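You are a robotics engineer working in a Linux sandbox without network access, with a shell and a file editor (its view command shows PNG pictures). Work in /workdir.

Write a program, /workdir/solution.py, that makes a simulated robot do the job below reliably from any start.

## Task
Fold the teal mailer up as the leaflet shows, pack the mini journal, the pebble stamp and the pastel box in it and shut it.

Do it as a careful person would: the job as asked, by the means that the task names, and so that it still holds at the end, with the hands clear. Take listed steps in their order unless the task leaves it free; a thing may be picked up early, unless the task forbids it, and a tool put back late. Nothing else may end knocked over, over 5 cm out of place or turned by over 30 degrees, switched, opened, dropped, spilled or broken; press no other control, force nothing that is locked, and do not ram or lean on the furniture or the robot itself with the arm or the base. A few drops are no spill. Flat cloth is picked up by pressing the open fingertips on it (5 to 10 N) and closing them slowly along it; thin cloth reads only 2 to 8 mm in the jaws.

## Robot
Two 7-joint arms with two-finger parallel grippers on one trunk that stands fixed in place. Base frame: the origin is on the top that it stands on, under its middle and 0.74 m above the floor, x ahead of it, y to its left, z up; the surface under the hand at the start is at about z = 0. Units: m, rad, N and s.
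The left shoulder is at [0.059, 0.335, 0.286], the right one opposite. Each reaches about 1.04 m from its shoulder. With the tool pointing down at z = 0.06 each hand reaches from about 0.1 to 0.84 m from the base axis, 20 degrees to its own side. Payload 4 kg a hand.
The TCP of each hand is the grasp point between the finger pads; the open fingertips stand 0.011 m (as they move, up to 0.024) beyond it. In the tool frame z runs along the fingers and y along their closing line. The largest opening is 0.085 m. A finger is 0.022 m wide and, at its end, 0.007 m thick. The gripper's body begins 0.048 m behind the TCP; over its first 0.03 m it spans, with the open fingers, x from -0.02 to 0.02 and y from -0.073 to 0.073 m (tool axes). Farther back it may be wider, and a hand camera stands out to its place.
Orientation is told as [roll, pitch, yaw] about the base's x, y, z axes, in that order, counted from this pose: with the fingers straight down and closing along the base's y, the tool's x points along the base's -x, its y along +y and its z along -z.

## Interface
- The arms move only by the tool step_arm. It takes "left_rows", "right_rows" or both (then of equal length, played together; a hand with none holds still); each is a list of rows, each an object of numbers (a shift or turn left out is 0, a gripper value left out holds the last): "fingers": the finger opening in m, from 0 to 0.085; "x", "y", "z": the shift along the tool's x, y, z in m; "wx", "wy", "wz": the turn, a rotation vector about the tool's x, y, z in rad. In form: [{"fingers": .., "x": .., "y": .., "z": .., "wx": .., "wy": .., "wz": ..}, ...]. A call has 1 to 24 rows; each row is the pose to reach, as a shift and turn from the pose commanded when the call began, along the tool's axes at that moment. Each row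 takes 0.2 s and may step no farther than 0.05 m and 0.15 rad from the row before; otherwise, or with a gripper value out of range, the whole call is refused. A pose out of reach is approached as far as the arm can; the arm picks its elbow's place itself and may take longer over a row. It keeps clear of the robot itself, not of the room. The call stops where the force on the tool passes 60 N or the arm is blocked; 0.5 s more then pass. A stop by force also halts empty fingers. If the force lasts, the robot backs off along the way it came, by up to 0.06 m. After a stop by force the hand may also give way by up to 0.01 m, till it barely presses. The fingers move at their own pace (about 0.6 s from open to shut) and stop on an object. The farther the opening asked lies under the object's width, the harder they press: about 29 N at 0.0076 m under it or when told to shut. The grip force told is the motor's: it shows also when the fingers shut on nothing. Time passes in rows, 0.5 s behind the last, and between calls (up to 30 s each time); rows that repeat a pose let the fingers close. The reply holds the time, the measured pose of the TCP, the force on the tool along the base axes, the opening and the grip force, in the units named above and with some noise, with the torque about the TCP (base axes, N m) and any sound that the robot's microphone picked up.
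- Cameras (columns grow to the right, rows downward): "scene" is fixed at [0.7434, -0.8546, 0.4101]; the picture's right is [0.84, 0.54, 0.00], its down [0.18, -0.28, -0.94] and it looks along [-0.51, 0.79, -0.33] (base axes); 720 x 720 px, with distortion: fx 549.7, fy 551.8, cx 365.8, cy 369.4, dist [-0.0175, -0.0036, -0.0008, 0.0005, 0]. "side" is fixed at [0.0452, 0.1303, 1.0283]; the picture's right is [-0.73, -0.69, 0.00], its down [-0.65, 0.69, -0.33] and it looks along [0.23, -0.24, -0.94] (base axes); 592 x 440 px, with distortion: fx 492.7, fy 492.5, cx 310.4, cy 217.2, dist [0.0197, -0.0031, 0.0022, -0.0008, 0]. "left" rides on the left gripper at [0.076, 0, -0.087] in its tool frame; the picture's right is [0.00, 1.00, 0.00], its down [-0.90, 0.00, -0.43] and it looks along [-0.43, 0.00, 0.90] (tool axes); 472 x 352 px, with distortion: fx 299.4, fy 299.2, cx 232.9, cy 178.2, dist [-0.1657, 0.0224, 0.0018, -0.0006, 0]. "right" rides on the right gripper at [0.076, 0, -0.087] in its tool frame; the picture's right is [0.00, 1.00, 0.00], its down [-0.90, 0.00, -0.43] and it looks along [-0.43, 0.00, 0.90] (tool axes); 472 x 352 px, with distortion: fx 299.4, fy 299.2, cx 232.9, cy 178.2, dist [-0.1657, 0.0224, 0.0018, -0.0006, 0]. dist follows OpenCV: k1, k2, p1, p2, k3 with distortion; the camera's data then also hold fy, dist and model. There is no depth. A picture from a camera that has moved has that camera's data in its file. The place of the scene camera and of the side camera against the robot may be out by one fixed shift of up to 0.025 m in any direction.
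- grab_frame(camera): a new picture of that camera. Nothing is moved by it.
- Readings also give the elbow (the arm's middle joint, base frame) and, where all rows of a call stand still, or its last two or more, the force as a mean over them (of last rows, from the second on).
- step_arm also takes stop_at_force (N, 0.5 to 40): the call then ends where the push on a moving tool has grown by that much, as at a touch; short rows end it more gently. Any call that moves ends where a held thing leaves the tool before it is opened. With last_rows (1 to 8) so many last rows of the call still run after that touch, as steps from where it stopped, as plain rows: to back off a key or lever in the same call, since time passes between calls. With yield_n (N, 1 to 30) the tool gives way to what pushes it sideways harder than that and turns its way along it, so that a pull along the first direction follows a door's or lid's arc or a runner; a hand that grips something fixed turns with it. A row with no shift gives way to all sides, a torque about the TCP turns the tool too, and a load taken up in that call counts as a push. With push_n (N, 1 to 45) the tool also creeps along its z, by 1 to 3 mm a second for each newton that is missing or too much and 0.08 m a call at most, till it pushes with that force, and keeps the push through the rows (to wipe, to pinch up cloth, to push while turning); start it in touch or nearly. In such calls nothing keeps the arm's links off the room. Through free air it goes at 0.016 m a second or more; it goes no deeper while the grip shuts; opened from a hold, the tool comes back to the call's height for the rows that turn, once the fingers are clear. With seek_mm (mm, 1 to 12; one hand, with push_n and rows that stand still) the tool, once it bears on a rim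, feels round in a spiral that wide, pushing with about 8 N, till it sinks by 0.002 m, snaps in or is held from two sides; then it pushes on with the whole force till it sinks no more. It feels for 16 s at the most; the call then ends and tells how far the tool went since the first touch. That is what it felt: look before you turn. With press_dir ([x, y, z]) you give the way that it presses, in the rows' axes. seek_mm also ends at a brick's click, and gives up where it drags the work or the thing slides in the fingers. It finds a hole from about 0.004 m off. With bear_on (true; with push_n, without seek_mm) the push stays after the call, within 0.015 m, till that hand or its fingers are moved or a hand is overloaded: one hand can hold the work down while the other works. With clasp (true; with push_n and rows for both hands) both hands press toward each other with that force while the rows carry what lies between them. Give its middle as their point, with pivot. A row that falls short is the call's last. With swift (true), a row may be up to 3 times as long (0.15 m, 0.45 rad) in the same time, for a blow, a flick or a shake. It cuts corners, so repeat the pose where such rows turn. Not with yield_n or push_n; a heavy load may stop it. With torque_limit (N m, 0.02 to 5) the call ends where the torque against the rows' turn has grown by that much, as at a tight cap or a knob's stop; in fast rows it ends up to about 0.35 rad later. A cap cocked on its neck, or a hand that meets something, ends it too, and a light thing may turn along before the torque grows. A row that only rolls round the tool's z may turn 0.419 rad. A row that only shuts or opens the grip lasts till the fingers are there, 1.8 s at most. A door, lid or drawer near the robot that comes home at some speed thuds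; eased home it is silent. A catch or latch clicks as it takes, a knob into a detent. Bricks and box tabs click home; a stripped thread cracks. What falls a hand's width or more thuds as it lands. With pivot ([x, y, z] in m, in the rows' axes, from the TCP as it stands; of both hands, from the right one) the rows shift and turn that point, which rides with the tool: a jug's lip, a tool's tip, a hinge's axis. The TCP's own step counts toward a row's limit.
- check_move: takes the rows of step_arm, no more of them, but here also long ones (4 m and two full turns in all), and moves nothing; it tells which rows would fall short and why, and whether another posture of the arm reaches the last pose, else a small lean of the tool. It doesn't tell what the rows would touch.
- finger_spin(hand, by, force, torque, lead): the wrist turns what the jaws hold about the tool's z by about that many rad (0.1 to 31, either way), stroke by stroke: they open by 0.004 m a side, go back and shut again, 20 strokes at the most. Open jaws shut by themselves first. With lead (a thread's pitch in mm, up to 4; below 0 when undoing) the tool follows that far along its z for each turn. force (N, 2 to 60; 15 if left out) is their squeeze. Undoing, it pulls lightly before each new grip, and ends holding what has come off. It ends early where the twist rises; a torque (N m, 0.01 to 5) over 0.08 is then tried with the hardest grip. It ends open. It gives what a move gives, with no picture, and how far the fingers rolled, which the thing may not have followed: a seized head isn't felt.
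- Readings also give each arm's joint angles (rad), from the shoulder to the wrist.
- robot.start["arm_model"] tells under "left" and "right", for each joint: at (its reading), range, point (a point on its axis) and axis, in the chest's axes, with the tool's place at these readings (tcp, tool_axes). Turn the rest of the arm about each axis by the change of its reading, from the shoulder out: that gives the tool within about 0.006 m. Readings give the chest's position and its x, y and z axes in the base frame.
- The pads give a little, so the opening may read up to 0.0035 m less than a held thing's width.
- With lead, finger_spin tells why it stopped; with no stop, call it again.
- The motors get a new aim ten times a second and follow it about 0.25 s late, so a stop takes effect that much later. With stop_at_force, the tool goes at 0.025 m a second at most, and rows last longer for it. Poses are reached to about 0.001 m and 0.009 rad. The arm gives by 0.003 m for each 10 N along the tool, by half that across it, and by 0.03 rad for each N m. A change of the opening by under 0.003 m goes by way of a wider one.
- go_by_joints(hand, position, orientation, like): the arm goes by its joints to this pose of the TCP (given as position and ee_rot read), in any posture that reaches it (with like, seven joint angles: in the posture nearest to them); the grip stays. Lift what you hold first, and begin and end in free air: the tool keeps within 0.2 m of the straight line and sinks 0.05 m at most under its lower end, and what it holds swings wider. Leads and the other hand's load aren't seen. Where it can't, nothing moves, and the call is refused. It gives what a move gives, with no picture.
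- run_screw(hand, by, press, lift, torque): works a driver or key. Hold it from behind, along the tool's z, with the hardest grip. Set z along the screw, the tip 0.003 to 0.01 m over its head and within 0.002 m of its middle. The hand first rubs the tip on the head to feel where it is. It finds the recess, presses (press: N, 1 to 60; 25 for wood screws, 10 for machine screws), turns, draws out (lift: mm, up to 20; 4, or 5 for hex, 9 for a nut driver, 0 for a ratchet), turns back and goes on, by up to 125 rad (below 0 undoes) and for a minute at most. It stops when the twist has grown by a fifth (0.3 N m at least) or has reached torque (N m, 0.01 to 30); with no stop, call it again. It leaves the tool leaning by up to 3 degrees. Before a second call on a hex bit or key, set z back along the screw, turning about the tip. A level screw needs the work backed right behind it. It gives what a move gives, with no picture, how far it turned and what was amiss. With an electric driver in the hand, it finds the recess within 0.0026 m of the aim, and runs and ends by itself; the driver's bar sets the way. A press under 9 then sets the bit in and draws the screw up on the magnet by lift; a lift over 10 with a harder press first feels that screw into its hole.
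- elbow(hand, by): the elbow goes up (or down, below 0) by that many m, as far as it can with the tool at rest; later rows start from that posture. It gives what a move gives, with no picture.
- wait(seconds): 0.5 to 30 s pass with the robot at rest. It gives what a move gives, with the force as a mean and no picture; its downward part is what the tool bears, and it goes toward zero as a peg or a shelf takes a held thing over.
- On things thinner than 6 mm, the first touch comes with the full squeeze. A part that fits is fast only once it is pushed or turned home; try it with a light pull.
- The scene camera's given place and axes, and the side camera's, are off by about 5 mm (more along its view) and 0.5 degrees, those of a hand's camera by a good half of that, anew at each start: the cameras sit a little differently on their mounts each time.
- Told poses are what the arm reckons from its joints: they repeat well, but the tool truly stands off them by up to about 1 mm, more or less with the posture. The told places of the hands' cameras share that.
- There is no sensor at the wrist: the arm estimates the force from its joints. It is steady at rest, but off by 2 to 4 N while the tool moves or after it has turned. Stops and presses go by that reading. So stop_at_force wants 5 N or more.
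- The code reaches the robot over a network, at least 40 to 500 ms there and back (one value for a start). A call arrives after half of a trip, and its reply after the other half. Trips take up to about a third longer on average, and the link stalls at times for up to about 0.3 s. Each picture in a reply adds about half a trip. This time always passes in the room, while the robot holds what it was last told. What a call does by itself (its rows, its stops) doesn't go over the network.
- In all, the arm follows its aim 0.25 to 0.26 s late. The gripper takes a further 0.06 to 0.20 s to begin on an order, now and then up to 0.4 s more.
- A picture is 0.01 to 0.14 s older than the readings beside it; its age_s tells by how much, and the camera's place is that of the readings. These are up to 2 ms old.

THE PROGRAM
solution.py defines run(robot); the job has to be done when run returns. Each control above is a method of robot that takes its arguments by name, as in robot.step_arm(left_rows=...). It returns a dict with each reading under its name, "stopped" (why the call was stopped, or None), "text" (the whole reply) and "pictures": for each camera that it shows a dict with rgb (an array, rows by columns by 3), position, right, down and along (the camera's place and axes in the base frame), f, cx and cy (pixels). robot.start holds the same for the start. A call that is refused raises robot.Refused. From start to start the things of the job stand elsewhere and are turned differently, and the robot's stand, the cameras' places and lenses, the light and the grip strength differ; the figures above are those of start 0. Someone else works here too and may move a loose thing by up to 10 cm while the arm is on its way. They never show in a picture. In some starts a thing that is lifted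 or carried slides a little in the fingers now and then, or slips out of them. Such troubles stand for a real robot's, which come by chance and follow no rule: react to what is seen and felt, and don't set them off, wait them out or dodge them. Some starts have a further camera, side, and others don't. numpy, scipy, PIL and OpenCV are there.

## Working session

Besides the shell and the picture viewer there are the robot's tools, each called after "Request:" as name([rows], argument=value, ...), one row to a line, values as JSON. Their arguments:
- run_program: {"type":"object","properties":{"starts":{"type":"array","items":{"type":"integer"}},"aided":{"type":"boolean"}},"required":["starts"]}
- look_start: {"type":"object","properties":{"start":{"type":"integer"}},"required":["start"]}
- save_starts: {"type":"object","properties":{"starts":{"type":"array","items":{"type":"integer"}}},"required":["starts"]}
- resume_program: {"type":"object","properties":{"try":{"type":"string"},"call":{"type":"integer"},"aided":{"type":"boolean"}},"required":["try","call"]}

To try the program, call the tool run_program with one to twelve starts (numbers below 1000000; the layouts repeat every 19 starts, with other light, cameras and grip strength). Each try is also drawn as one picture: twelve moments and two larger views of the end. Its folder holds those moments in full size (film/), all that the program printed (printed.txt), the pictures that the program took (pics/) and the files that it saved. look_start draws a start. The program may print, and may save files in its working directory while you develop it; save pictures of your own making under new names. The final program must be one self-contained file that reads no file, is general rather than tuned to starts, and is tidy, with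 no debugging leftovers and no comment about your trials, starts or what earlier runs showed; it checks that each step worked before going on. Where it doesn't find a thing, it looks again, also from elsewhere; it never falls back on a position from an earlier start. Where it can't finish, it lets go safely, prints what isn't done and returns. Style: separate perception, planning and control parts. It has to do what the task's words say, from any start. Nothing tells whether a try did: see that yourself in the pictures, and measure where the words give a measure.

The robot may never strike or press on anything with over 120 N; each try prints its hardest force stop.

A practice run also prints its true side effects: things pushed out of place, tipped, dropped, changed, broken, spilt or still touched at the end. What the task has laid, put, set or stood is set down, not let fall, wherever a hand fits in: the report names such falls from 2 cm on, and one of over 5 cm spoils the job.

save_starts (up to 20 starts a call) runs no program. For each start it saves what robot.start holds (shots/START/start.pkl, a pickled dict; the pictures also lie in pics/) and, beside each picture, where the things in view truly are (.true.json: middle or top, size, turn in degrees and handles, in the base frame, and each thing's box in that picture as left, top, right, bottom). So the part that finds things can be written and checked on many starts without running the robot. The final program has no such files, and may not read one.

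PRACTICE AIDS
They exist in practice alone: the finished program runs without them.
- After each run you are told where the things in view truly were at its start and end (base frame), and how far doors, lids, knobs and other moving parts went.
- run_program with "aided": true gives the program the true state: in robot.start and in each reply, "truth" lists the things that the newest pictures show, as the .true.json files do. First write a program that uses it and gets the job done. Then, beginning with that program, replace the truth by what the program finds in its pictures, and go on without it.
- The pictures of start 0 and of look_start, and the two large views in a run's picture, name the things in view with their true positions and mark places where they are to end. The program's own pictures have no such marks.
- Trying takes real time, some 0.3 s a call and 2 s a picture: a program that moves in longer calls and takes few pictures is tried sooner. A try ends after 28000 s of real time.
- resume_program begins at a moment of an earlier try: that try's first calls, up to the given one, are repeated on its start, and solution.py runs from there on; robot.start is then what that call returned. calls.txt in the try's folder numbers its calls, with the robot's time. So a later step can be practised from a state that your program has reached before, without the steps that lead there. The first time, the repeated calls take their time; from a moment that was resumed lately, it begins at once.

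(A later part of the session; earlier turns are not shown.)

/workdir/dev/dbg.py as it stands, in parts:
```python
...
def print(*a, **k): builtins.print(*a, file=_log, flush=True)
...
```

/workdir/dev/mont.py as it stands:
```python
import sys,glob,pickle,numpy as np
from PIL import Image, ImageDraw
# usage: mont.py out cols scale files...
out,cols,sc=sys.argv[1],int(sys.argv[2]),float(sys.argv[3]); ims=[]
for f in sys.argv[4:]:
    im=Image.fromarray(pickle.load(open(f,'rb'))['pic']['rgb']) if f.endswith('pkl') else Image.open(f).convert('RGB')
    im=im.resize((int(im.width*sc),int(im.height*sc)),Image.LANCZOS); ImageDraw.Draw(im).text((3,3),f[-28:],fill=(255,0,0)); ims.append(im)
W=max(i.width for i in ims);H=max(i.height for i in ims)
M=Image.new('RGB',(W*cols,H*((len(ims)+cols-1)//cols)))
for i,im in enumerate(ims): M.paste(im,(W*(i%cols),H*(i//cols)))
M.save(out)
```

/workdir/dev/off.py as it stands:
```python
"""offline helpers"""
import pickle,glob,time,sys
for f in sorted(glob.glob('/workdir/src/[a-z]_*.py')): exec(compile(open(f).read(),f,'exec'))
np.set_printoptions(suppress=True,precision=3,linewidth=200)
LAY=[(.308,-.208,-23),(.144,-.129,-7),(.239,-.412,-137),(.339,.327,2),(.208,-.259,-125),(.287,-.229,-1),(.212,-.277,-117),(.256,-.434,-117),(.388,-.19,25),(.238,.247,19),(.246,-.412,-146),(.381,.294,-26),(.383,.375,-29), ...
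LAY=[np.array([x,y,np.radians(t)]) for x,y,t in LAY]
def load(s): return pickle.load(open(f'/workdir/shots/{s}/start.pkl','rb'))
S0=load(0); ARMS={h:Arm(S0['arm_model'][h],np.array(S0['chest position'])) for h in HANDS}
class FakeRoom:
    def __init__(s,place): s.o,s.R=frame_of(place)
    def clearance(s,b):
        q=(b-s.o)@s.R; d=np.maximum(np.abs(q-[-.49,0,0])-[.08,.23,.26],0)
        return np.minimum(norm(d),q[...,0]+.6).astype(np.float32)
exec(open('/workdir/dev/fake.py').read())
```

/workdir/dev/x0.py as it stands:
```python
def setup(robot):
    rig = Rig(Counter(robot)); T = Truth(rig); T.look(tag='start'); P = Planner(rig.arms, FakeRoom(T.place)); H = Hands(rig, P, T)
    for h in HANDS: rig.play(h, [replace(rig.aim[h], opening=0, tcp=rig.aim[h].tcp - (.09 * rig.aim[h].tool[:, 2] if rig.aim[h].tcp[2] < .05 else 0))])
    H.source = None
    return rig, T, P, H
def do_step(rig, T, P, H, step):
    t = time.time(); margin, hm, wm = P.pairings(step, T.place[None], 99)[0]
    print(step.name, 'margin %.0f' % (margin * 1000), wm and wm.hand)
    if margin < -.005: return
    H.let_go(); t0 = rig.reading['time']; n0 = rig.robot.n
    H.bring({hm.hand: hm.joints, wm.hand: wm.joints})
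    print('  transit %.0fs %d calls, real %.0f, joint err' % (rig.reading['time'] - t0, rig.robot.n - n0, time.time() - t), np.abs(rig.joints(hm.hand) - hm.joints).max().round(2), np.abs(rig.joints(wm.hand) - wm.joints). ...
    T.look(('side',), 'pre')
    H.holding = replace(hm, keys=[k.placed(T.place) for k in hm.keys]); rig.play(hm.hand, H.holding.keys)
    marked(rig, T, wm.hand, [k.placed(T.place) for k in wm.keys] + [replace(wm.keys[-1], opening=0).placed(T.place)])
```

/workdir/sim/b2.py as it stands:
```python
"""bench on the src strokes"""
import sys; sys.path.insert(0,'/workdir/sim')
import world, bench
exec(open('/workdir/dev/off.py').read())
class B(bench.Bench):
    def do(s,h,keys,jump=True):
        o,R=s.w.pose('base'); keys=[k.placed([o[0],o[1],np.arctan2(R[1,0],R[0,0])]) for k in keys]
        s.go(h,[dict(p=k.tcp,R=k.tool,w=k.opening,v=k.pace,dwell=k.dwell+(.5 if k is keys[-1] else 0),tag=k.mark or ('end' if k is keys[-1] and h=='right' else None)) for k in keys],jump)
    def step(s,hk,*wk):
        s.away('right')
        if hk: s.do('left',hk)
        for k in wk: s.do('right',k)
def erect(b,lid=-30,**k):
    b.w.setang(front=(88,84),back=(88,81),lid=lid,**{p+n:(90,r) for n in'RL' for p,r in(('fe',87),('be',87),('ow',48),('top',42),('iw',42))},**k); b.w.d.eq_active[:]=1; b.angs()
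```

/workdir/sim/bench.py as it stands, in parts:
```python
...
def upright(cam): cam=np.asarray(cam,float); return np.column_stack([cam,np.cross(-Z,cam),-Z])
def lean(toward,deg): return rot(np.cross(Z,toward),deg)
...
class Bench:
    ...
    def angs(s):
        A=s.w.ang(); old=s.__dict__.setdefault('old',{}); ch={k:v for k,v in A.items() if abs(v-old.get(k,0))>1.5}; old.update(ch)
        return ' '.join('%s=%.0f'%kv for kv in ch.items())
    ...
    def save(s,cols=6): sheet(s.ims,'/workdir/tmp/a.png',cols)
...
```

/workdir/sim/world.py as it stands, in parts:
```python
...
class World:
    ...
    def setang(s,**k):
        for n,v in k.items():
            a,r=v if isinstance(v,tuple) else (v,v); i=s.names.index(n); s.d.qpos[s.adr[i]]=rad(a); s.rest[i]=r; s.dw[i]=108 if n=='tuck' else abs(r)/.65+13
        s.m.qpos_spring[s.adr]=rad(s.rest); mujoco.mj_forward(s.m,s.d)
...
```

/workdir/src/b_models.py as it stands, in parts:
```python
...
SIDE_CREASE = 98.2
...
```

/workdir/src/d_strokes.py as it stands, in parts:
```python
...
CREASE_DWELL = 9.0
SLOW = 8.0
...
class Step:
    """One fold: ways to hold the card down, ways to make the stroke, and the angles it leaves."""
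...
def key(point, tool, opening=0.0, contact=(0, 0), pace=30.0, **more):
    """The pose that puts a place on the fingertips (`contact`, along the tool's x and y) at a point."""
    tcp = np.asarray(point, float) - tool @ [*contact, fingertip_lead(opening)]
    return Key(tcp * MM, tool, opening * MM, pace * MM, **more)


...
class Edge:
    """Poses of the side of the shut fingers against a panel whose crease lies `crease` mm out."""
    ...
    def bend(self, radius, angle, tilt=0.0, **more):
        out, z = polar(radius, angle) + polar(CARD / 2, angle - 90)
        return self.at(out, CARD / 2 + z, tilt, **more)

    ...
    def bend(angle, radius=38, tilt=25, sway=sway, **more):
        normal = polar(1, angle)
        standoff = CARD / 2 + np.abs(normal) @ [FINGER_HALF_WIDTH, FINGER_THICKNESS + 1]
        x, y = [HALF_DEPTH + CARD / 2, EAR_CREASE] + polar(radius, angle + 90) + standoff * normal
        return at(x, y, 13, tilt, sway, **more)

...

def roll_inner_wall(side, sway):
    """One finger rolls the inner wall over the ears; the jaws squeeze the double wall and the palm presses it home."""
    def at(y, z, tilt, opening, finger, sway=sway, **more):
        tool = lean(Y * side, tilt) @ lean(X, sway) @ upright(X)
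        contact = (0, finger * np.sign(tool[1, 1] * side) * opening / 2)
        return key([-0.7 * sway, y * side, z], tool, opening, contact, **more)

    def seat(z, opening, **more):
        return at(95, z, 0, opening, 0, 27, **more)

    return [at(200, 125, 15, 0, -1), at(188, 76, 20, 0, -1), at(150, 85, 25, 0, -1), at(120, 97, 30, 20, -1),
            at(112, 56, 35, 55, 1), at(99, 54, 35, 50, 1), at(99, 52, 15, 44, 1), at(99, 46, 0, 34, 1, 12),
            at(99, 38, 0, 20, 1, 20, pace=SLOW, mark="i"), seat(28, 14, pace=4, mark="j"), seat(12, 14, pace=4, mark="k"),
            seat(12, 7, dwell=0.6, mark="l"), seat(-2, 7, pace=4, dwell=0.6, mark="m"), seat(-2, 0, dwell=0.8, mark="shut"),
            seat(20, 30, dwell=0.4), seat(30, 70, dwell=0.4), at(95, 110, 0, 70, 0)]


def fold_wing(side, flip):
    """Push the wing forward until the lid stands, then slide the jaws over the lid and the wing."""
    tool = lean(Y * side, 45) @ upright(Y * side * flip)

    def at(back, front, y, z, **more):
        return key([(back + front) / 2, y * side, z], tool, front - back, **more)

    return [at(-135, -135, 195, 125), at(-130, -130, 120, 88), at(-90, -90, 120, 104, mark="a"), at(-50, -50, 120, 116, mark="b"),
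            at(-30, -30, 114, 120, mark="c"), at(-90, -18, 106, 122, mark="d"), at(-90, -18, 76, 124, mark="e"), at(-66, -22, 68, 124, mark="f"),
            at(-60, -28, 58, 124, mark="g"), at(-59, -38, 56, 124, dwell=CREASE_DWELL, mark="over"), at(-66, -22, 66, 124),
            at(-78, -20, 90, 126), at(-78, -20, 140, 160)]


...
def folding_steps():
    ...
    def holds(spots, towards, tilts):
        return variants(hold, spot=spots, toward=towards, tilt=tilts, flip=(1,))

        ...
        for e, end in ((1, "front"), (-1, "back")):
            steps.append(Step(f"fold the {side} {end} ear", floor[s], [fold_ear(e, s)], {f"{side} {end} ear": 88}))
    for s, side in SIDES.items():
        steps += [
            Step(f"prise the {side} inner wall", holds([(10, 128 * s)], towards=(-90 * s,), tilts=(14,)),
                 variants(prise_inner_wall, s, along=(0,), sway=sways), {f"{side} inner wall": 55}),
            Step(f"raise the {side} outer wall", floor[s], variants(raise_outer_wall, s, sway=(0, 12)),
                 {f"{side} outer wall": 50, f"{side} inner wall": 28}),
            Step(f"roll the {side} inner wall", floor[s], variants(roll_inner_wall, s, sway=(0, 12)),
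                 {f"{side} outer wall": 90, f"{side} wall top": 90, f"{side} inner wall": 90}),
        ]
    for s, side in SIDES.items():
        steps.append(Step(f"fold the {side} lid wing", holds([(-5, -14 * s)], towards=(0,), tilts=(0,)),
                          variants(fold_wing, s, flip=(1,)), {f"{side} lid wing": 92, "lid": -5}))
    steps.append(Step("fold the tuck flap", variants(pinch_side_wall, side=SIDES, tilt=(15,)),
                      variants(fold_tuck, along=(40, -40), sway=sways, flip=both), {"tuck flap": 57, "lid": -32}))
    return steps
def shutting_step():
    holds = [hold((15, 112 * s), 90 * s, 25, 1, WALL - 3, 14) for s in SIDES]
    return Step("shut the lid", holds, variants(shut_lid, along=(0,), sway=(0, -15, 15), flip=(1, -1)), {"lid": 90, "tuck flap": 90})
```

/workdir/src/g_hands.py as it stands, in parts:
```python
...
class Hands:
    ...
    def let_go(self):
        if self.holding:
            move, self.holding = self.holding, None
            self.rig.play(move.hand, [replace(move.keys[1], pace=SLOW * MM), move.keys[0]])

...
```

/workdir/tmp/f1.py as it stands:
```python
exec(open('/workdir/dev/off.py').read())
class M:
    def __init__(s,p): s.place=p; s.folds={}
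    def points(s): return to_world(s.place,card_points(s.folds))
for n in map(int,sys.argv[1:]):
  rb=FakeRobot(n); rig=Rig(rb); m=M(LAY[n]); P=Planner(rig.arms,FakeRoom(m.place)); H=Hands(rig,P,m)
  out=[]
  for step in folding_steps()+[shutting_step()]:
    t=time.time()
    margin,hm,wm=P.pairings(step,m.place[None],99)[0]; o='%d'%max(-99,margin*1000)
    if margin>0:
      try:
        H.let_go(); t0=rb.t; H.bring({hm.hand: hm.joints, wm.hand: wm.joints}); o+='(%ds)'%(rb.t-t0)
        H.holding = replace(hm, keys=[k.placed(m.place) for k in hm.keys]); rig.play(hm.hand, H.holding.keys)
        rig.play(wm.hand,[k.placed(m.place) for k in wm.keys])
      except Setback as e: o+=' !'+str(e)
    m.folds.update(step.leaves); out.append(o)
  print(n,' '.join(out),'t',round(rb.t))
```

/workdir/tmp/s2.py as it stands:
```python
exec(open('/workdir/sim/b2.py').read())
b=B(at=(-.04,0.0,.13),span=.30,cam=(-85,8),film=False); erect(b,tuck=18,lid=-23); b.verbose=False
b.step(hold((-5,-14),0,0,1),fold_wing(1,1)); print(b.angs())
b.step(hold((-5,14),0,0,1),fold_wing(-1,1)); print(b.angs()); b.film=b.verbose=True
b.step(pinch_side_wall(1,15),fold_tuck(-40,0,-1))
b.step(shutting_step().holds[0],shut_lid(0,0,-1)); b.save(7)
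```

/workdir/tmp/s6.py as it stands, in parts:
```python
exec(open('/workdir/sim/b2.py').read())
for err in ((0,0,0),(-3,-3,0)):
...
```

View /workdir/tmp/a.png

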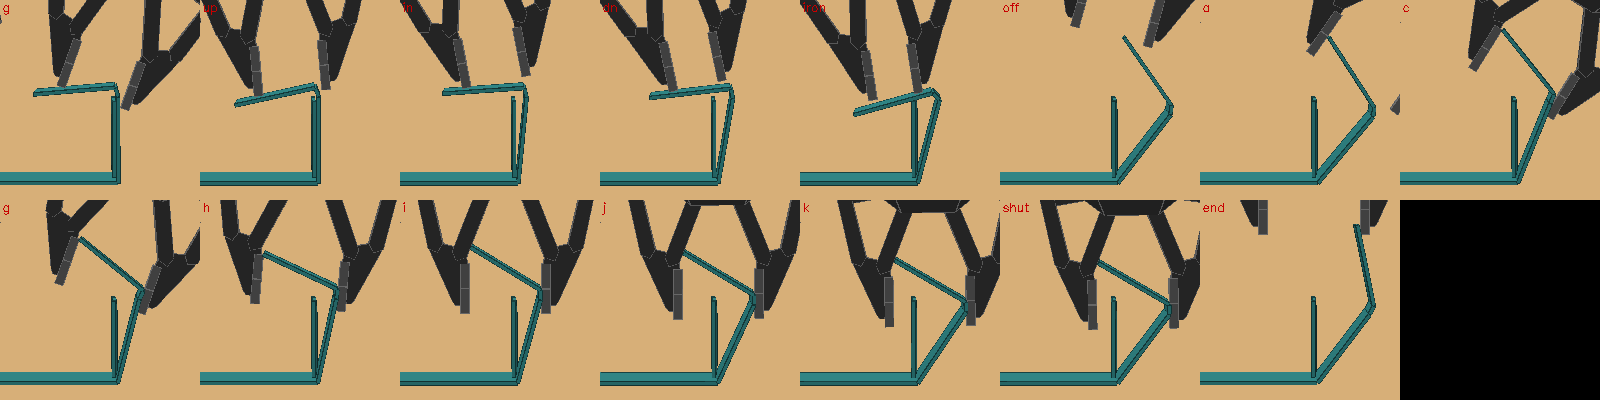

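```bash
cd /workdir && python3 - <<'EOF'
p='src/d_strokes.py'; s=open(p).read()
a=s.index("def roll_inner_wall"); b=s.index("def fold_wing")
s=s[:a]+'''def iron_wall_top(side):
    """Lay the inner wall over the ears and press the narrow wall top flat, which would otherwise not bend."""
    edge = Edge(Y * side, SIDE_CREASE, 0, 0, 1)
    return [edge.at(95, 125), edge.at(85, 72), edge.at(45, 80), edge.at(10, 90), edge.at(-14, 88, mark="a"),
            edge.at(-17, 70, pace=SLOW, mark="b"), edge.at(-25, 58, pace=4, mark="c"), edge.at(-24, 48, pace=4, dwell=5, mark="iron"), edge.at(-20, 75, pace=SLOW),
            edge.at(10, 95), edge.at(70, 110)]


def roll_inner_wall(side, sway):
    """One finger rolls the inner wall over the ears; then the jaws squeeze the double wall till its tabs click."""
    def at(y, z, tilt, opening, finger, **more):
        tool = lean(Y * side, tilt) @ lean(X, sway) @ upright(X)
        return key([0, y * side, z], tool, opening, (0, finger * np.sign(tool[1, 1] * side) * opening / 2), **more)

    return [at(195, 125, 15, 0, -1), at(170, 85, 20, 0, -1), at(120, 97, 30, 20, -1), at(112, 56, 35, 55, 1),
            at(99, 54, 35, 50, 1, mark="c"), at(99, 52, 15, 44, 1, mark="g"), at(99, 46, 0, 34, 1, mark="h"), at(99, 34, 0, 27, 1, pace=SLOW, mark="i"),
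            at(99, 18, 0, 24, 1, pace=SLOW, mark="j"), at(95, 14, 0, 0, 0, pace=2, dwell=1, mark="shut"),
            at(95, 20, 0, 70, 0, dwell=0.6), at(95, 110, 0, 70, 0)]


'''+s[b:]
s=s.replace('''            Step(f"roll the''','''            Step(f"iron the {side} wall top", floor[s], [iron_wall_top(s)], {f"{side} wall top": 50}),
            Step(f"roll the''')
open(p,'w').write(s)
EOF
cat > tmp/s5.py <<'EOF'
exec(open('/workdir/sim/b2.py').read())
S=folding_steps()
top,iw,dt,di=2,28,10,98
for err in ((0,-4,0),(0,4,0),(0,0,0)):
  b=B(at=(0,.085,.06),span=.15,cam=(0,2),err=err); b.w.setang(front=87,back=88,lid=-33,tuck=16,feR=90,beR=88,owR=50,topR=top,iwR=iw)
  for g in('front','back','lid','wingR'): del b.w.hull[b.w.m.geom(g).id]
  for n,v in(('topR',dt),('iwR',di)): b.w.dw[b.w.names.index(n)]=v
  b.step(S[5].holds[0]); b.angs(); b.step(None,iron_wall_top(1),roll_inner_wall(1,0)); b.save(6); print(b.w.sounds)
EOF
python3 tmp/s5.py | cut -c1-110
```

```text
a      owR=82 topR=5 iwR=39 | F [ 0. -0.  1.] | iwR-rapad:1 iwR-rbpad:1
b      beR=90 owR=88 topR=11 iwR=68 | F [-0. -0.  6.] | iwR-rapad:3 iwR-rbpad:3
c      feR=92 owR=90 topR=34 iwR=56 | F [ 0.  3. 20.] | beR-owR:2 iwR-rapad:16 iwR-rbpad:16
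iron   feR=90 topR=109 iwR=37 | F [-0. -1. 23.] | iwR-rapad:11 iwR-rbpad:11
end    owR=52 topR=63 iwR=31 | F [-0.  0.  0.] | 
c      feR=98 beR=99 owR=63 topR=91 iwR=21 | F [ 0. 11. 22.] | feR-iwR:3 beR-iwR:4 iwR-rbpad:23
g      beR=106 owR=70 | F [-0.  6. 21.] | feR-iwR:3 beR-iwR:5 iwR-rbpad:22
h      feR=96 beR=101 topR=93 iwR=17 | F [ 0.  6. 27.] | feR-iwR:5 beR-iwR:6 iwR-rbpad:27
i      feR=93 beR=97 | F [-0.  4. 46.] | feR-iwR:11 beR-iwR:24 iwR-rapad:10 iwR-rbpad:38
j      feR=89 beR=94 | F [ 0.  3. 71.] | feR-iwR:25 beR-iwR:28 iwR-rapad:15 iwR-rbpad:54
shut   feR=92 beR=96 topR=95 iwR=16 | F [ 0.  4. 78.] | feR-iwR:30 beR-iwR:32 iwR-rapad:33 iwR-rbpad:45
end    front=89 feR=86 beR=85 owR=50 topR=64 iwR=32 | F [-0.  0.  0.] | 
[]
a      owR=75 topR=5 iwR=41 | F [-0. -0.  2.] | iwR-rapad:1 iwR-rbpad:1
b      owR=81 topR=12 iwR=73 | F [-0.  0.  6.] | iwR-rapad:3 iwR-rbpad:3
c      owR=86 topR=17 iwR=77 | F [-0.  1. 26.] | iwR-rapad:18 iwR-rbpad:18
iron   feR=88 owR=79 topR=87 iwR=28 | F [-0.  0. 28.] | feR-iwR:4 beR-iwR:4 iwR-rapad:13 iwR-rbpad:13
end    owR=52 topR=49 iwR=35 | F [-0.  0.  0.] | 
c      feR=90 beR=90 owR=67 topR=79 iwR=31 | F [ 0. 10. 25.] | rbpad-topR:31
g      owR=75 topR=84 iwR=28 | F [-0.  5. 22.] | feR-iwR:1 rbpad-topR:17 iwR-rbpad:6
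h      feR=93 topR=90 iwR=19 | F [-0.  5. 29.] | feR-iwR:1 beR-iwR:2 rbpad-topR:18 iwR-rbpad:12
i      feR=90 topR=99 iwR=8 | F [-0.  4. 46.] | feR-iwR:7 beR-iwR:8 rbpad-topR:24 iwR-rapad:5 iwR-rbpad:17
j      feR=88 beR=88 topR=101 | F [-0.  2. 71.] | feR-iwR:19 beR-iwR:21 rbpad-topR:32 iwR-rapad:18 iwR-rbpad:2
shut   topR=103 iwR=3 | F [ 0.  2. 78.] | feR-iwR:24 beR-iwR:27 iwR-rapad:39 iwR-rbpad:39
end    feR=91 beR=91 owR=52 topR=58 iwR=32 | F [ 0. -0.  0.] | 
[]
a      owR=79 topR=5 iwR=39 | F [-0. -0.  1.] | iwR-rapad:1 iwR-rbpad:1
b      owR=85 topR=11 iwR=70 | F [-0. -0.  6.] | iwR-rapad:3 iwR-rbpad:3
c      beR=90 owR=90 topR=18 iwR=72 | F [ 0.  1. 20.] | iwR-rapad:5 iwR-rbpad:5
iron   owR=86 topR=96 iwR=30 | F [-0. -1. 27.] | feR-iwR:4 beR-iwR:4 iwR-rapad:13 iwR-rbpad:13
end    owR=52 topR=54 iwR=32 | F [-0.  0.  0.] | 
c      feR=92 owR=67 topR=89 iwR=22 | F [ 0.  9. 23.] | rbpad-topR:24
g      feR=94 beR=96 owR=75 | F [ 0.  5. 23.] | rbpad-topR:21 iwR-rbpad:3
h      feR=92 beR=91 topR=94 iwR=15 | F [-0.  4. 29.] | feR-iwR:2 beR-iwR:2 rbpad-topR:18 iwR-rbpad:11
i      feR=88 beR=88 topR=102 iwR=4 | F [-0.  2. 46.] | feR-iwR:9 beR-iwR:9 rbpad-topR:25 iwR-rapad:5 iwR-rbpa
j       | F [-0.  1. 71.] | feR-iwR:20 beR-iwR:21 rbpad-topR:34 iwR-rapad:15 iwR-rbpad:22
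shut   topR=104 iwR=2 | F [ 0.  2. 78.] | feR-iwR:23 beR-iwR:25 iwR-rapad:35 iwR-rbpad:43
end    owR=52 topR=60 iwR=30 | F [0. 0. 0.] | 
[]
```

```bash
cd /workdir && python3 - <<'EOF'
p='src/d_strokes.py'; s=open(p).read()
s=s.replace('''[at(195, 125, 15, 0, -1), at(170, 85, 20, 0, -1), at(120, 97, 30, 20, -1), at(112, 56, 35, 55, 1),
            at(99, 54, 35, 50, 1, mark="c"), at(99, 52, 15, 44, 1, mark="g")''','''[at(195, 90, 30, 50, 1), at(150, 38, 35, 55, 1), at(118, 48, 32, 55, 1),
            at(98, 52, 28, 50, 1, mark="c"), at(98, 50, 12, 44, 1, mark="g")''')
s=s.replace(', 88, mark="a")',', 88)').replace('pace=SLOW, mark="b")','pace=SLOW)').replace('pace=4, mark="c")','pace=4)')
open(p,'w').write(s)
EOF
python3 tmp/s5.py | cut -c1-150
```

```text
iron   beR=90 owR=90 topR=109 iwR=37 | F [-0. -1. 23.] | iwR-rapad:11 iwR-rbpad:11
end    owR=52 topR=63 iwR=31 | F [-0.  0.  0.] | 
c      owR=82 | F [-0.  1.  0.] | owR-rbpad:2
g      owR=90 topR=65 | F [-0.  8.  1.] | feR-owR:2 beR-owR:3 owR-rbpad:8
h      beR=92 topR=77 iwR=42 | F [0. 7. 7.] | feR-owR:2 beR-owR:2 owR-rbpad:7 iwR-rapad:1
i      topR=89 iwR=52 | F [-0.  7.  8.] | feR-owR:2 beR-owR:2 owR-rbpad:8 iwR-rapad:2
j      feR=92 topR=96 iwR=60 | F [0. 7. 6.] | 
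shut   feR=90 beR=90 topR=90 iwR=90 | F [ 0.  6. 14.] | owR-rbpad:33 iwR-rapad:27
end     | F [ 0. -0.  0.] | 
['click']
iron   feR=88 owR=79 topR=87 | F [-0.  0. 28.] | feR-iwR:4 beR-iwR:4 iwR-rapad:13 iwR-rbpad:13
end    owR=52 topR=49 iwR=35 | F [-0.  0.  0.] | 
c      owR=73 topR=56 iwR=41 | F [0. 1. 2.] | owR-rbpad:2 iwR-rapad:1
g      owR=86 topR=59 | F [-0.  1.  2.] | owR-rbpad:1 iwR-rapad:1
h      beR=90 topR=71 iwR=54 | F [0. 1. 3.] | owR-rbpad:1 iwR-rapad:2
i      topR=80 iwR=68 | F [-0.  0.  3.] | iwR-rapad:3
j      owR=88 topR=88 iwR=74 | F [-0. -2.  2.] | feR-iwR:1 beR-iwR:1 iwR-rapad:3
shut   owR=90 topR=90 iwR=90 | F [-0. -6.  6.] | owR-rbpad:26 iwR-rapad:33
end     | F [0. 0. 0.] | 
['click']
iron   owR=86 topR=96 iwR=30 | F [-0. -1. 27.] | feR-iwR:4 beR-iwR:4 iwR-rapad:13 iwR-rbpad:13
end    owR=52 topR=54 iwR=32 | F [-0.  0.  0.] | 
c      owR=77 topR=58 iwR=36 | F [0. 1. 2.] | owR-rbpad:2
g      beR=90 owR=90 topR=61 | F [-0.  2.  2.] | owR-rbpad:2
h      topR=72 iwR=48 | F [0. 2. 3.] | owR-rbpad:5 iwR-rapad:3
i      topR=83 iwR=61 | F [0. 2. 4.] | owR-rbpad:3 iwR-rapad:2
j      topR=90 iwR=69 | F [0. 1. 3.] | owR-rbpad:7 iwR-rapad:5
shut   iwR=90 | F [-0. -0. 10.] | owR-rbpad:29 iwR-rapad:30
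end     | F [0. 0. 0.] | 
['click']
```

```bash
cd /workdir && cat > dev/x1.py <<'EOF'
def run(robot):
    rig, T, P, H = setup(robot)
    try:
        S = folding_steps()
        for step in S[13:15]:
            for v in step.strokes:
                for k in v: k.mark = None
        for step in S[11:] + [shutting_step()]:
            do_step(rig, T, P, H, step)
            if step.name.startswith('roll') and any(abs(T.folds[k] - v) > 12 for k, v in step.leaves.items()): break
    except Exception: print(traceback.format_exc()[-300:])
    H.let_go()
EOF
dev/mk dev/x0.py dev/x1.py; python3 tmp/f1.py 14
```

```text
14 31(17s) 20(9s) 31(6s) 30(8s) 31(10s) 13(7s) 29(2s) 29(10s) 16(15s) 21(13s) 31(8s) 31(5s) 30(5s) 27(15s) 31(12s) 29(13s) 29(11s) 30(10s) 9(14s) 31(9s) 29(7s) t 558
```

Request:
resume_program(try="016_start14", call=143, aided=true)

```text
start 14: the program ran to its end; ended at 378 s after 42 calls; force stops 0; side effects: none; picture: runs/017_start14/film.png
truly, at the start (base frame, m): teal mailer middle [0.456, 0.138, 0.002], turned 48.0 degrees; mini journal middle [0.784, 0.46, 0.015], turned -111.0 degrees; teal mailer inside top [0.453, 0.141, 0.003], turned 48.0 degrees; pebble stamp middle [0.687, 0.502, 0.016], turned -120.0 degrees; pastel box middle [0.599, 0.546, 0.015], turned -112.0 degrees; leaflet middle [0.213, 0.62, 0.133], turned 44.0 degrees; teal mailer left outer wall middle [0.37, 0.041, 0.002], turned to -0.0 degrees (shut 90.0, open 0.0); teal mailer left wall top middle [0.347, 0.015, 0.002], turned to 0.0 degrees (shut 90.0, open 0.0); teal mailer left back ear middle [0.312, 0.106, 0.002], turned to 0.0 degrees (shut 90.0, open 0.0); teal mailer left inner wall middle [0.324, -0.011, 0.002], turned to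 0.0 degrees (shut 90.0, open 0.0); teal mailer left front ear middle [0.441, -0.009, 0.002], turned to -0.0 degrees (shut 90.0, open 0.0); teal mailer back wall middle [0.39, 0.197, 0.002], turned to -0.0 degrees (shut 90.0, open 0.0); teal mailer front wall middle [0.522, 0.08, 0.002], turned to 0.0 degrees (shut 90.0, open 0.0); teal mailer right lid wing middle [0.399, 0.337, 0.002], turned to 0.0 degrees (shut 90.0, open 0.0); teal mailer left lid wing middle [0.252, 0.172, 0.002], turned to 0.0 degrees (shut 90.0, open 0.0); teal mailer lid middle [0.326, 0.254, 0.002], turned to -0.0 degrees (shut 90.0, open 0.0)
truly, at the end (base frame, m): teal mailer middle [0.464, 0.144, 0.002], turned 48.0 degrees; mini journal middle [0.784, 0.46, 0.015], turned -111.0 degrees; teal mailer inside top [0.461, 0.146, 0.003], turned 48.0 degrees; pebble stamp middle [0.687, 0.502, 0.016], turned -120.0 degrees; pastel box middle [0.599, 0.546, 0.015], turned -112.0 degrees; teal mailer right wall top middle [0.528, 0.214, 0.065], turned to 75.0 degrees (shut 90.0, open 0.0); teal mailer right inner wall middle [0.525, 0.211, 0.035], turned to 104.1 degrees (shut 90.0, open 0.0); teal mailer right outer wall middle [0.53, 0.217, 0.033], turned to 89.7 degrees (shut 90.0, open 0.0); teal mailer right front ear middle [0.552, 0.192, 0.033], turned to 89.5 degrees (shut 90.0, open 0.0); teal mailer right back ear middle [0.502, 0.237, 0.034], turned to 89.5 degrees (shut 90.0, open 0.0); teal mailer right lid wing middle [0.465, 0.292, 0.106], turned to 0.3 degrees (shut 90.0, open 0.0); teal mailer lid middle [0.391, 0.21, 0.106], turned to -35.2 degrees (shut 90.0, open 0.0); teal mailer left lid wing middle [0.317, 0.128, 0.106], turned to 0.7 degrees (shut 90.0, open 0.0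); teal mailer left back ear middle [0.374, 0.096, 0.034], turned to 88.7 degrees (shut 90.0, open 0.0); teal mailer left front ear middle [0.425, 0.052, 0.033], turned to 91.0 degrees (shut 90.0, open 0.0); teal mailer back wall middle [0.42, 0.184, 0.033], turned to 84.3 degrees (shut 90.0, open 0.0)
truly, parts that move: teal mailer left outer wall turns from 90 (shut) to 0 (open) degrees: -0 at the start, -0.2 to 1.7 on the way, 0.1 at the end; teal mailer left wall top turns from 90 (shut) to 0 (open) degrees: 0 at the start, 0 to 1.9 on the way, 0.8 at the end; teal mailer left back ear turns from 90 (shut) to 0 (open) degrees: 0 at the start, -77.2 to 151.4 on the way, 88.7 at the end; teal mailer left inner wall turns from 90 (shut) to 0 (open) degrees: 0 at the start, 0 to 0 on the way, -0 at the end; teal mailer left front ear turns from 90 (shut) to 0 (open) degrees: -0 at the start, -68.4 to 154.7 on the way, 91 at the end; teal mailer back wall turns from 90 (shut) to 0 (open) degrees: -0 at the start, -0.1 to 160.7 on the way, 84.3 at the end; teal mailer front wall turns from 90 (shut) to 0 (open) degrees: 0 at the start, 0 to 159.7 on the way, 87.1 at the end; teal mailer right lid wing turns from 90 (shut) to 0 (open) degrees: 0 at the start, 0 to 0.4 on the way, 0.3 at the end
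```

```bash
cd /workdir && dev/lg 1 | grep -v transit
```

```text
00:22:12
== runs/017_start14
iron the right wall top margin 31 left
 iron n12 t343 give [ 1 3 17] F [-4 -7 29] w0 lbe=89 back=84 lfe=91 riw=6 front=87 rwt=91 lid=-35 row=85 rfe=91 rbe=92 BOX 464 143 -42.5
 end n15 t346 give [0 0 0] F [ 3 -6 1] w0 riw=34 rwt=52
roll the right inner wall margin 31 left
 c n22 t359 give [-1 0 0] F [ 1 -3 -2] w52 row=90 rbe=91
 g n25 t361 give [-1 2 0] F [ 3 -3 -2] w44 riw=42 rwt=62
 h n28 t362 give [0 1 1] F [ 2 -5 0] w35 riw=52 rwt=73
 i n31 t364 give [1 2 3] F [ 4 -4 3] w26 riw=61 rwt=82
 j n35 t366 give [1 2 1] F [ 4 -6 3] w24 riw=72 rwt=90 rfe=90 stopped in row 2 (left hand): the held thing left the tool; the commanded pose is now the measured one
 shut n38 t369 give [0 0 5] F [ 2 -10 10] w9 riw=108 rwt=72
 end n41 t375 give [0 1 0] F [ 2 -7 -2] w0 riw=104 rwt=75
```

```bash
cd /workdir && python3 - <<'EOF'
p='src/d_strokes.py'; s=open(p).read()
s=s.replace('''at(95, 20, 0, 70, 0, dwell=0.6), at(95, 110, 0, 70, 0)]''','''at(95, 20, 0, 40, 0, dwell=0.6), at(95, 80, 0, 40, 0), at(93, 80, 0, 0, 0, dwell=0.6, mark="free"), at(93, 70, 0, 0, 0),
            at(93, 50, 0, 0, 0, pace=4, dwell=4, mark="press"), at(93, 70, 0, 0, 0, pace=SLOW), at(100, 110, 0, 0, 0)]''')
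for m in 'cghij': s=s.replace(f', 1, mark="{m}")',', 1)').replace(f'pace=SLOW, mark="{m}")','pace=SLOW)')
open(p,'w').write(s)
EOF
sed -i 's/> 12 for/> 22 for/' dev/x1.py; dev/mk dev/x0.py dev/x1.py
```

```text
(no output)
```

Request:
resume_program(try="016_start14", call=143, aided=true)

```text
start 14: the program ran to its end; ended at 376 s after 34 calls; force stops 0; side effects: swap box right inner is still touched; picture: runs/018_start14/film.png
truly, at the start (base frame, m): teal mailer middle [0.456, 0.138, 0.002], turned 48.0 degrees; mini journal middle [0.784, 0.46, 0.015], turned -111.0 degrees; teal mailer inside top [0.453, 0.141, 0.003], turned 48.0 degrees; pebble stamp middle [0.687, 0.502, 0.016], turned -120.0 degrees; pastel box middle [0.599, 0.546, 0.015], turned -112.0 degrees; leaflet middle [0.213, 0.62, 0.133], turned 44.0 degrees; teal mailer left outer wall middle [0.37, 0.041, 0.002], turned to -0.0 degrees (shut 90.0, open 0.0); teal mailer left wall top middle [0.347, 0.015, 0.002], turned to 0.0 degrees (shut 90.0, open 0.0); teal mailer left back ear middle [0.312, 0.106, 0.002], turned to 0.0 degrees (shut 90.0, open 0.0); teal mailer left inner wall middle [0.324, -0.011, 0.002], turned to 0.0 degrees (shut 90.0, open 0.0); teal mailer left front ear middle [0.441, -0.009, 0.002], turned to -0.0 degrees (shut 90.0, open 0.0); teal mailer back wall middle [0.39, 0.197, 0.002], turned to -0.0 degrees (shut 90.0, open 0.0); teal mailer front wall middle [0.522, 0.08, 0.002], turned to 0.0 degrees (shut 90.0, open 0.0); teal mailer right lid wing middle [0.399, 0.337, 0.002], turned to 0.0 degrees (shut 90.0, open 0.0); teal mailer left lid wing middle [0.252, 0.172, 0.002], turned to 0.0 degrees (shut 90.0, open 0.0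); teal mailer lid middle [0.326, 0.254, 0.002], turned to -0.0 degrees (shut 90.0, open 0.0)
truly, at the end (base frame, m): teal mailer middle [0.446, 0.123, 0.003], turned 47.0 degrees; mini journal middle [0.784, 0.46, 0.015], turned -111.0 degrees; teal mailer inside top [0.443, 0.126, 0.004], turned 47.0 degrees; pebble stamp middle [0.687, 0.502, 0.016], turned -120.0 degrees; pastel box middle [0.599, 0.546, 0.015], turned -112.0 degrees; teal mailer right inner wall middle [0.538, 0.222, 0.086], turned to 25.3 degrees (shut 90.0, open 0.0); teal mailer right wall top middle [0.543, 0.228, 0.053], turned to 32.8 degrees (shut 90.0, open 0.0); teal mailer lid middle [0.374, 0.188, 0.108], turned to -35.0 degrees (shut 90.0, open 0.0); teal mailer right lid wing middle [0.449, 0.269, 0.109], turned to 0.3 degrees (shut 90.0, open 0.0); teal mailer back wall middle [0.403, 0.163, 0.034], turned to 85.4 degrees (shut 90.0, open 0.0); teal mailer right outer wall middle [0.528, 0.211, 0.027], turned to 46.0 degrees (shut 90.0, open 0.0); teal mailer right back ear middle [0.485, 0.216, 0.036], turned to 90.2 degrees (shut 90.0, open 0.0); teal mailer left back ear middle [0.356, 0.076, 0.034], turned to 88.8 degrees (shut 90.0, open 0.0); teal mailer front wall middle [0.489, 0.084, 0.034], turned to 87.3 degrees (shut 90.0, open 0.0); teal mailer right front ear middle [0.535, 0.171, 0.035], turned to 89.2 degrees (shut 90.0, open 0.0); teal mailer left front ear middle [0.406, 0.031, 0.033], turned to 91.0 degrees (shut 90.0, open 0.0)
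truly, parts that move: teal mailer left outer wall turns from 90 (shut) to 0 (open) degrees: -0 at the start, -0 to 0.1 on the way, 0.1 at the end; teal mailer left wall top turns from 90 (shut) to 0 (open) degrees: 0 at the start, 0 to 0.9 on the way, 0.9 at the end; teal mailer left back ear turns from 90 (shut) to 0 (open) degrees: 0 at the start, 0 to 88.9 on the way, 88.8 at the end; teal mailer left inner wall turns from 90 (shut) to 0 (open) degrees: 0 at the start, 0 to 0 on the way, 0 at the end; teal mailer left front ear turns from 90 (shut) to 0 (open) degrees: -0 at the start, -0 to 91.1 on the way, 91 at the end; teal mailer back wall turns from 90 (shut) to 0 (open) degrees: -0 at the start, -0 to 85.5 on the way, 85.4 at the end; teal mailer front wall turns from 90 (shut) to 0 (open) degrees: 0 at the start, 0 to 87.3 on the way, 87.3 at the end; teal mailer right lid wing turns from 90 (shut) to 0 (open) degrees: 0 at the start, 0 to 0.3 on the way, 0.3 at the end
```

```bash
cd /workdir && dev/lg 1 | grep -v transit
```

```text
00:25:06
== runs/018_start14
iron the right wall top margin 31 left
 iron n12 t344 give [ 1 4 17] F [-4 -7 30] w0 lbe=89 back=84 lfe=91 riw=12 front=87 rwt=90 lid=-35 row=85 rfe=91 rbe=89 BOX 465 143 -42.5
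 end n15 t346 give [-1 0 0] F [ 3 -7 1] w0 riw=34 rwt=51
roll the right inner wall margin 31 left
 shut n23 t363 give [ 0 -2 9] F [ 1 -9 15] w17 riw=92 rwt=78 row=89 rfe=89
 free n26 t366 give [-2 3 4] F [-1 -6 4] w12 riw=39 rwt=56 row=49 BOX 466 145 -42.5
 press n30 t372 give [-1 6 11] F [-4 -2 16] w13 back=85 riw=43 rwt=80 row=34
 end n33 t374 give [-1 0 1] F [ 1 -6 -2] w4 riw=26 rwt=35 row=60
```

```bash
cd /workdir && python3 - <<'EOF'
p='src/d_strokes.py'; s=open(p).read()
a=s.index("    return [at(195, 90, 30, 50, 1)"); b=s.index("def fold_wing")
s=s[:a]+'''    return [at(195, 90, 30, 50, 1), at(150, 38, 35, 55, 1), at(118, 48, 32, 55, 1), at(98, 52, 28, 50, 1),
            at(98, 50, 12, 44, 1), at(99, 46, 0, 37, 1), at(99, 12, 0, 31, 1, pace=SLOW, dwell=0.4, mark="j"),
            at(99, 14, 0, 20, 1), at(95, 18, 0, 3, 0, pace=1, dwell=1, mark="shut"), at(95, 10, 0, 7, 0, pace=2, dwell=0.6, mark="k"),
            at(95, 6, 0, 10, 0, pace=2, dwell=1, mark="l"), at(95, 6, 0, 14, 0, dwell=0.6, mark="m"),
            at(95, 10, 0, 40, 0, dwell=0.6), at(95, 80, 0, 40, 0), at(93, 80, 0, 0, 0, dwell=0.6, mark="free"), at(93, 70, 0, 0, 0),
            at(93, 50, 0, 0, 0, pace=4, dwell=4, mark="press"), at(93, 70, 0, 0, 0, pace=SLOW), at(100, 110, 0, 0, 0)]


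'''+s[b:]
s=s.replace("edge.at(-25, 58, pace=4), edge.at(-24, 48, pace=4, dwell=5","edge.at(-27, 58, pace=4), edge.at(-28, 48, pace=4, dwell=CREASE_DWELL")
open(p,'w').write(s)
EOF
dev/mk dev/x0.py dev/x1.py
```

```text
(no output)
```

Request:
resume_program(try="016_start14", call=143, aided=true)

```text
start 14: the program ran to its end; ended at 686 s after 239 calls; force stops 0; side effects: none; picture: runs/019_start14/film.png
truly, at the start (base frame, m): teal mailer middle [0.456, 0.138, 0.002], turned 48.0 degrees; mini journal middle [0.784, 0.46, 0.015], turned -111.0 degrees; teal mailer inside top [0.453, 0.141, 0.003], turned 48.0 degrees; pebble stamp middle [0.687, 0.502, 0.016], turned -120.0 degrees; pastel box middle [0.599, 0.546, 0.015], turned -112.0 degrees; leaflet middle [0.213, 0.62, 0.133], turned 44.0 degrees; teal mailer left outer wall middle [0.37, 0.041, 0.002], turned to -0.0 degrees (shut 90.0, open 0.0); teal mailer left wall top middle [0.347, 0.015, 0.002], turned to 0.0 degrees (shut 90.0, open 0.0); teal mailer left back ear middle [0.312, 0.106, 0.002], turned to 0.0 degrees (shut 90.0, open 0.0); teal mailer left inner wall middle [0.324, -0.011, 0.002], turned to 0.0 degrees (shut 90.0, open 0.0); teal mailer left front ear middle [0.441, -0.009, 0.002], turned to -0.0 degrees (shut 90.0, open 0.0); teal mailer back wall middle [0.39, 0.197, 0.002], turned to -0.0 degrees (shut 90.0, open 0.0); teal mailer front wall middle [0.522, 0.08, 0.002], turned to 0.0 degrees (shut 90.0, open 0.0); teal mailer right lid wing middle [0.399, 0.337, 0.002], turned to 0.0 degrees (shut 90.0, open 0.0); teal mailer left lid wing middle [0.252, 0.172, 0.002], turned to 0.0 degrees (shut 90.0, open 0.0); teal mailer lid middle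 [0.326, 0.254, 0.002], turned to -0.0 degrees (shut 90.0, open 0.0)
truly, at the end (base frame, m): teal mailer middle [0.483, 0.161, 0.002], turned 44.0 degrees; mini journal middle [0.784, 0.46, 0.015], turned -111.0 degrees; teal mailer inside top [0.48, 0.164, 0.003], turned 44.0 degrees; pebble stamp middle [0.687, 0.502, 0.016], turned -120.0 degrees; pastel box middle [0.599, 0.546, 0.015], turned -112.0 degrees; teal mailer tuck flap middle [0.452, 0.192, 0.183], turned to 76.8 degrees (shut 90.0, open 0.0); teal mailer left lid wing middle [0.358, 0.132, 0.119], turned to -4.5 degrees (shut 90.0, open 0.0); teal mailer front wall middle [0.524, 0.118, 0.033], turned to 84.6 degrees (shut 90.0, open 0.0); teal mailer left wall top middle [0.415, 0.094, 0.065], turned to 82.9 degrees (shut 90.0, open 0.0); teal mailer lid middle [0.438, 0.207, 0.119], turned to -4.1 degrees (shut 90.0, open 0.0); teal mailer right wall top middle [0.551, 0.227, 0.064], turned to 93.2 degrees (shut 90.0, open 0.0); teal mailer left outer wall middle [0.412, 0.092, 0.033], turned to 89.6 degrees (shut 90.0, open 0.0); teal mailer left front ear middle [0.439, 0.07, 0.034], turned to 89.5 degrees (shut 90.0, open 0.0); teal mailer left inner wall middle [0.417, 0.097, 0.034], turned to 96.4 degrees (shut 90.0, open 0.0); teal mailer right front ear middle [0.575, 0.202, 0.034], turned to 89.5 degrees (shut 90.0, open 0.0); teal mailer right lid wing middle [0.523, 0.272, 0.121], turned to 34.7 degrees (shut 90.0, open 0.0)
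truly, parts that move: teal mailer left outer wall turns from 90 (shut) to 0 (open) degrees: -0 at the start, -0.1 to 90.6 on the way, 89.6 at the end; teal mailer left wall top turns from 90 (shut) to 0 (open) degrees: 0 at the start, -1.9 to 98.2 on the way, 82.9 at the end; teal mailer left back ear turns from 90 (shut) to 0 (open) degrees: 0 at the start, 0 to 92.4 on the way, 91 at the end; teal mailer left inner wall turns from 90 (shut) to 0 (open) degrees: 0 at the start, 0 to 109.6 on the way, 96.4 at the end; teal mailer left front ear turns from 90 (shut) to 0 (open) degrees: -0 at the start, -0 to 95.1 on the way, 89.5 at the end; teal mailer back wall turns from 90 (shut) to 0 (open) degrees: -0 at the start, -0 to 91.2 on the way, 87.9 at the end; teal mailer front wall turns from 90 (shut) to 0 (open) degrees: 0 at the start, 0 to 87.3 on the way, 84.6 at the end; teal mailer right lid wing turns from 90 (shut) to 0 (open) degrees: 0 at the start, 0 to 63.5 on the way, 34.7 at the end
```

```bash
cd /workdir && dev/lg 1 | grep -v transit
```

```text
00:39:13
== runs/019_start14
iron the right wall top margin 31 left
 iron n12 t347 give [ 1 2 16] F [-4 -8 29] w0 lbe=89 back=86 lfe=91 riw=33 front=87 rwt=97 lid=-35 row=90 rfe=91 rbe=90 BOX 465 144 -42.3
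 end n15 t350 give [0 0 1] F [ 3 -8 0] w0 rwt=56
roll the right inner wall margin 31 left
 j n22 t365 give [1 1 2] F [ 3 -4 2] w31 riw=64 rwt=92
 shut n25 t370 give [ 0 1 -2] F [ 4 -4 -5] w9 riw=111 rwt=69
 k n28 t372 give [0 1 6] F [-1 -7 11] w9 
 l n31 t374 give [0 0 1] F [ 3 -5 2] w11 riw=103 rwt=76 rfe=90
 m n34 t376 give [ 0 -1 0] F [ 3 -7 -2] w14 
 free n37 t379 give [-1 0 0] F [ 3 -7 -2] w0 BOX 466 145 -42.2
 press n41 t385 give [ 0 0 15] F [ -4 -12 28] w0 riw=85 rwt=95 heard: click, click
 end n44 t387 give [-1 0 0] F [ 2 -8 0] w0 
prise the left inner wall margin 27 left
 end n58 t417 give [ 0 -1 1] F [ 2 -3 -1] w0 lwt=3 liw=48 tuck=17 BOX 469 150 -42.1
raise the left outer wall margin 31 right
 end n70 t445 give [0 0 1] F [-3 1 3] w0 liw=28 BOX 471 154 -43.7
iron the left wall top margin 29 right
 iron n79 t478 give [-1 0 16] F [ 4 -8 28] w0 lbe=92 lfe=94 low=91 lwt=98 liw=32
 end n82 t481 give [0 0 0] F [ 0 1 -2] w0 low=52 lwt=58
roll the left inner wall margin 30 right
 j n91 t504 give [1 1 1] F [-2 3 5] w31 lbe=89 lfe=89 low=89 lwt=97 liw=65 BOX 476 160 -44.8
 shut n94 t508 give [ 1 5 -2] F [-3 18 2] w10 lwt=70 liw=110
 k n97 t510 give [1 5 5] F [-4 12 10] w10 lwt=74 liw=106
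 l n100 t513 give [1 4 1] F [-3 8 2] w12 lwt=82 liw=98 heard: click, click
 m n103 t515 give [1 5 1] F [-2 0 4] w14 
 free n106 t518 give [1 1 0] F [-2 1 5] w0 
 press n110 t524 give [ 0 2 17] F [-3 -7 34] w0 lbe=91 lfe=91 low=90
 end n113 t526 give [1 0 0] F [-3 1 4] w0 lfe=90 liw=97
fold the right lid wing margin 11 left
 a n123 t543 give [0 0 0] F [ 0 -6 -2] w0 lbe=90 rlw=14 BOX 478 160 -44.2
 b n126 t544 give [-1 -1 0] F [-2 -8 0] w0 back=91 rwt=94 rlw=34 lid=-6 BOX 479 161 -45.2
 c n129 t545 give [-1 0 1] F [-2 -7 0] w0 rlw=64
 d n132 t547 give [0 0 0] F [ 1 -7 0] w72 rlw=36
 e n135 t548 give [-1 -1 0] F [ 1 -6 -1] w72 lid=-20
 f n138 t550 give [-1 0 0] F [-1 -7 1] w44 lid=-8
 g n141 t552 give [-1 0 0] F [-3 -4 -1] w32 lid=-4
 over n145 t562 give [-1 0 0] F [ 0 -7 -1] w21 
 end n148 t565 give [ 0 -1 0] F [ 0 -8 -1] w0 
fold the left lid wing margin 29 right
 a n158 t586 give [0 0 1] F [ 0 0 -3] w0 lid=-15
 b n161 t587 give [-2 0 0] F [-2 -1 -5] w0 llw=33 lid=-5
 c n164 t588 give [-1 0 0] F [-1 -2 -3] w0 llw=62
 d n167 t590 give [-1 0 0] F [ 0 0 -3] w72 llw=34
 e n170 t591 give [0 0 0] F [-1 -1 -3] w72 lid=-16
 f n173 t592 give [-1 0 1] F [-2 -1 -3] w45 lid=-8
 g n176 t594 give [-3 -1 1] F [-3 -4 -4] w31 lid=-4
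 over n180 t603 give [-2 0 1] F [-3 -2 -3] w20 
 end n183 t607 give [0 0 1] F [ 0 0 -4] w0 lid=-15
fold the tuck flap margin 31 left
 pinch n192 t628 give [ 0 -1 0] F [ 3 -9 -3] w3 lid=-7 tuck=7 BOX 481 160 -45.2
 over n196 t635 give [ 0 -1 1] F [ 4 -10 2] w3 back=88 lid=-67 tuck=103
 bent n199 t637 give [ 0 -1 0] F [ 4 -9 0] w3 lid=-36 tuck=58
 end n202 t641 give [ 0 -1 0] F [ 4 -9 -2] w0 
shut the lid margin 29 left
 L-15 n210 t660 give [ 0 -1 0] F [ 2 -7 -1] w0 lid=-12 tuck=61
 L40 n213 t662 give [ 3 -1 3] F [ 5 -7 5] w30 llw=-32 lid=28 tuck=113
 L52 n216 t663 give [ 1 -1 0] F [ 4 -9 1] w52 lbe=91 llw=-5 lid=1 tuck=117
 L57 n219 t665 give [ 0 -1 0] F [ 5 -7 0] w62 lfe=91 lid=-2 tuck=124
 L61 n222 t666 give [-1 -2 1] F [ 4 -8 0] w62 
 L66 n225 t667 give [ 0 -1 0] F [ 4 -9 -1] w58 lid=5 tuck=129
 L71 n228 t668 give [ 0 -1 1] F [ 4 -8 1] w58 lid=10 tuck=135
 down n231 t670 give [ 1 -1 1] F [ 5 -8 -2] w72 front=84 lid=-8 tuck=132 BOX 483 160 -45.8
 press n235 t680 give [-1 -1 -1] F [ 3 -9 -1] w61 
 end n238 t684 give [-1 -1 -1] F [ 2 -9 -2] w0 lid=-4 tuck=77
```

```bash
cd /workdir; python3 dev/mont.py tmp/m.png 4 1 $(ls runs/019_start14/sc*_{c,d,e,over}.jpg | sort | head -4); sed -n 254,258p runs/019_start14/calls.txt; sed -i 's/lid=-23/lid=-33/' tmp/s2.py; python3 tmp/s2.py | head -3
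```

```text
254 526.4 s step_arm
255 526.5 s grab_frame
256 526.7 s grab_frame
257 528.5 s step_arm
258 529.9 s go_by_joints
front=85 back=84 lid=-13 wingR=94
wingL=94
pinch  back=91 lid=-9 tuck=7 wingR=93 | F [-0.  0. -1.] | rapad-tuck:33 rbpad-tuck:33 lbpad-owR:30 iwR-lapad:30
```

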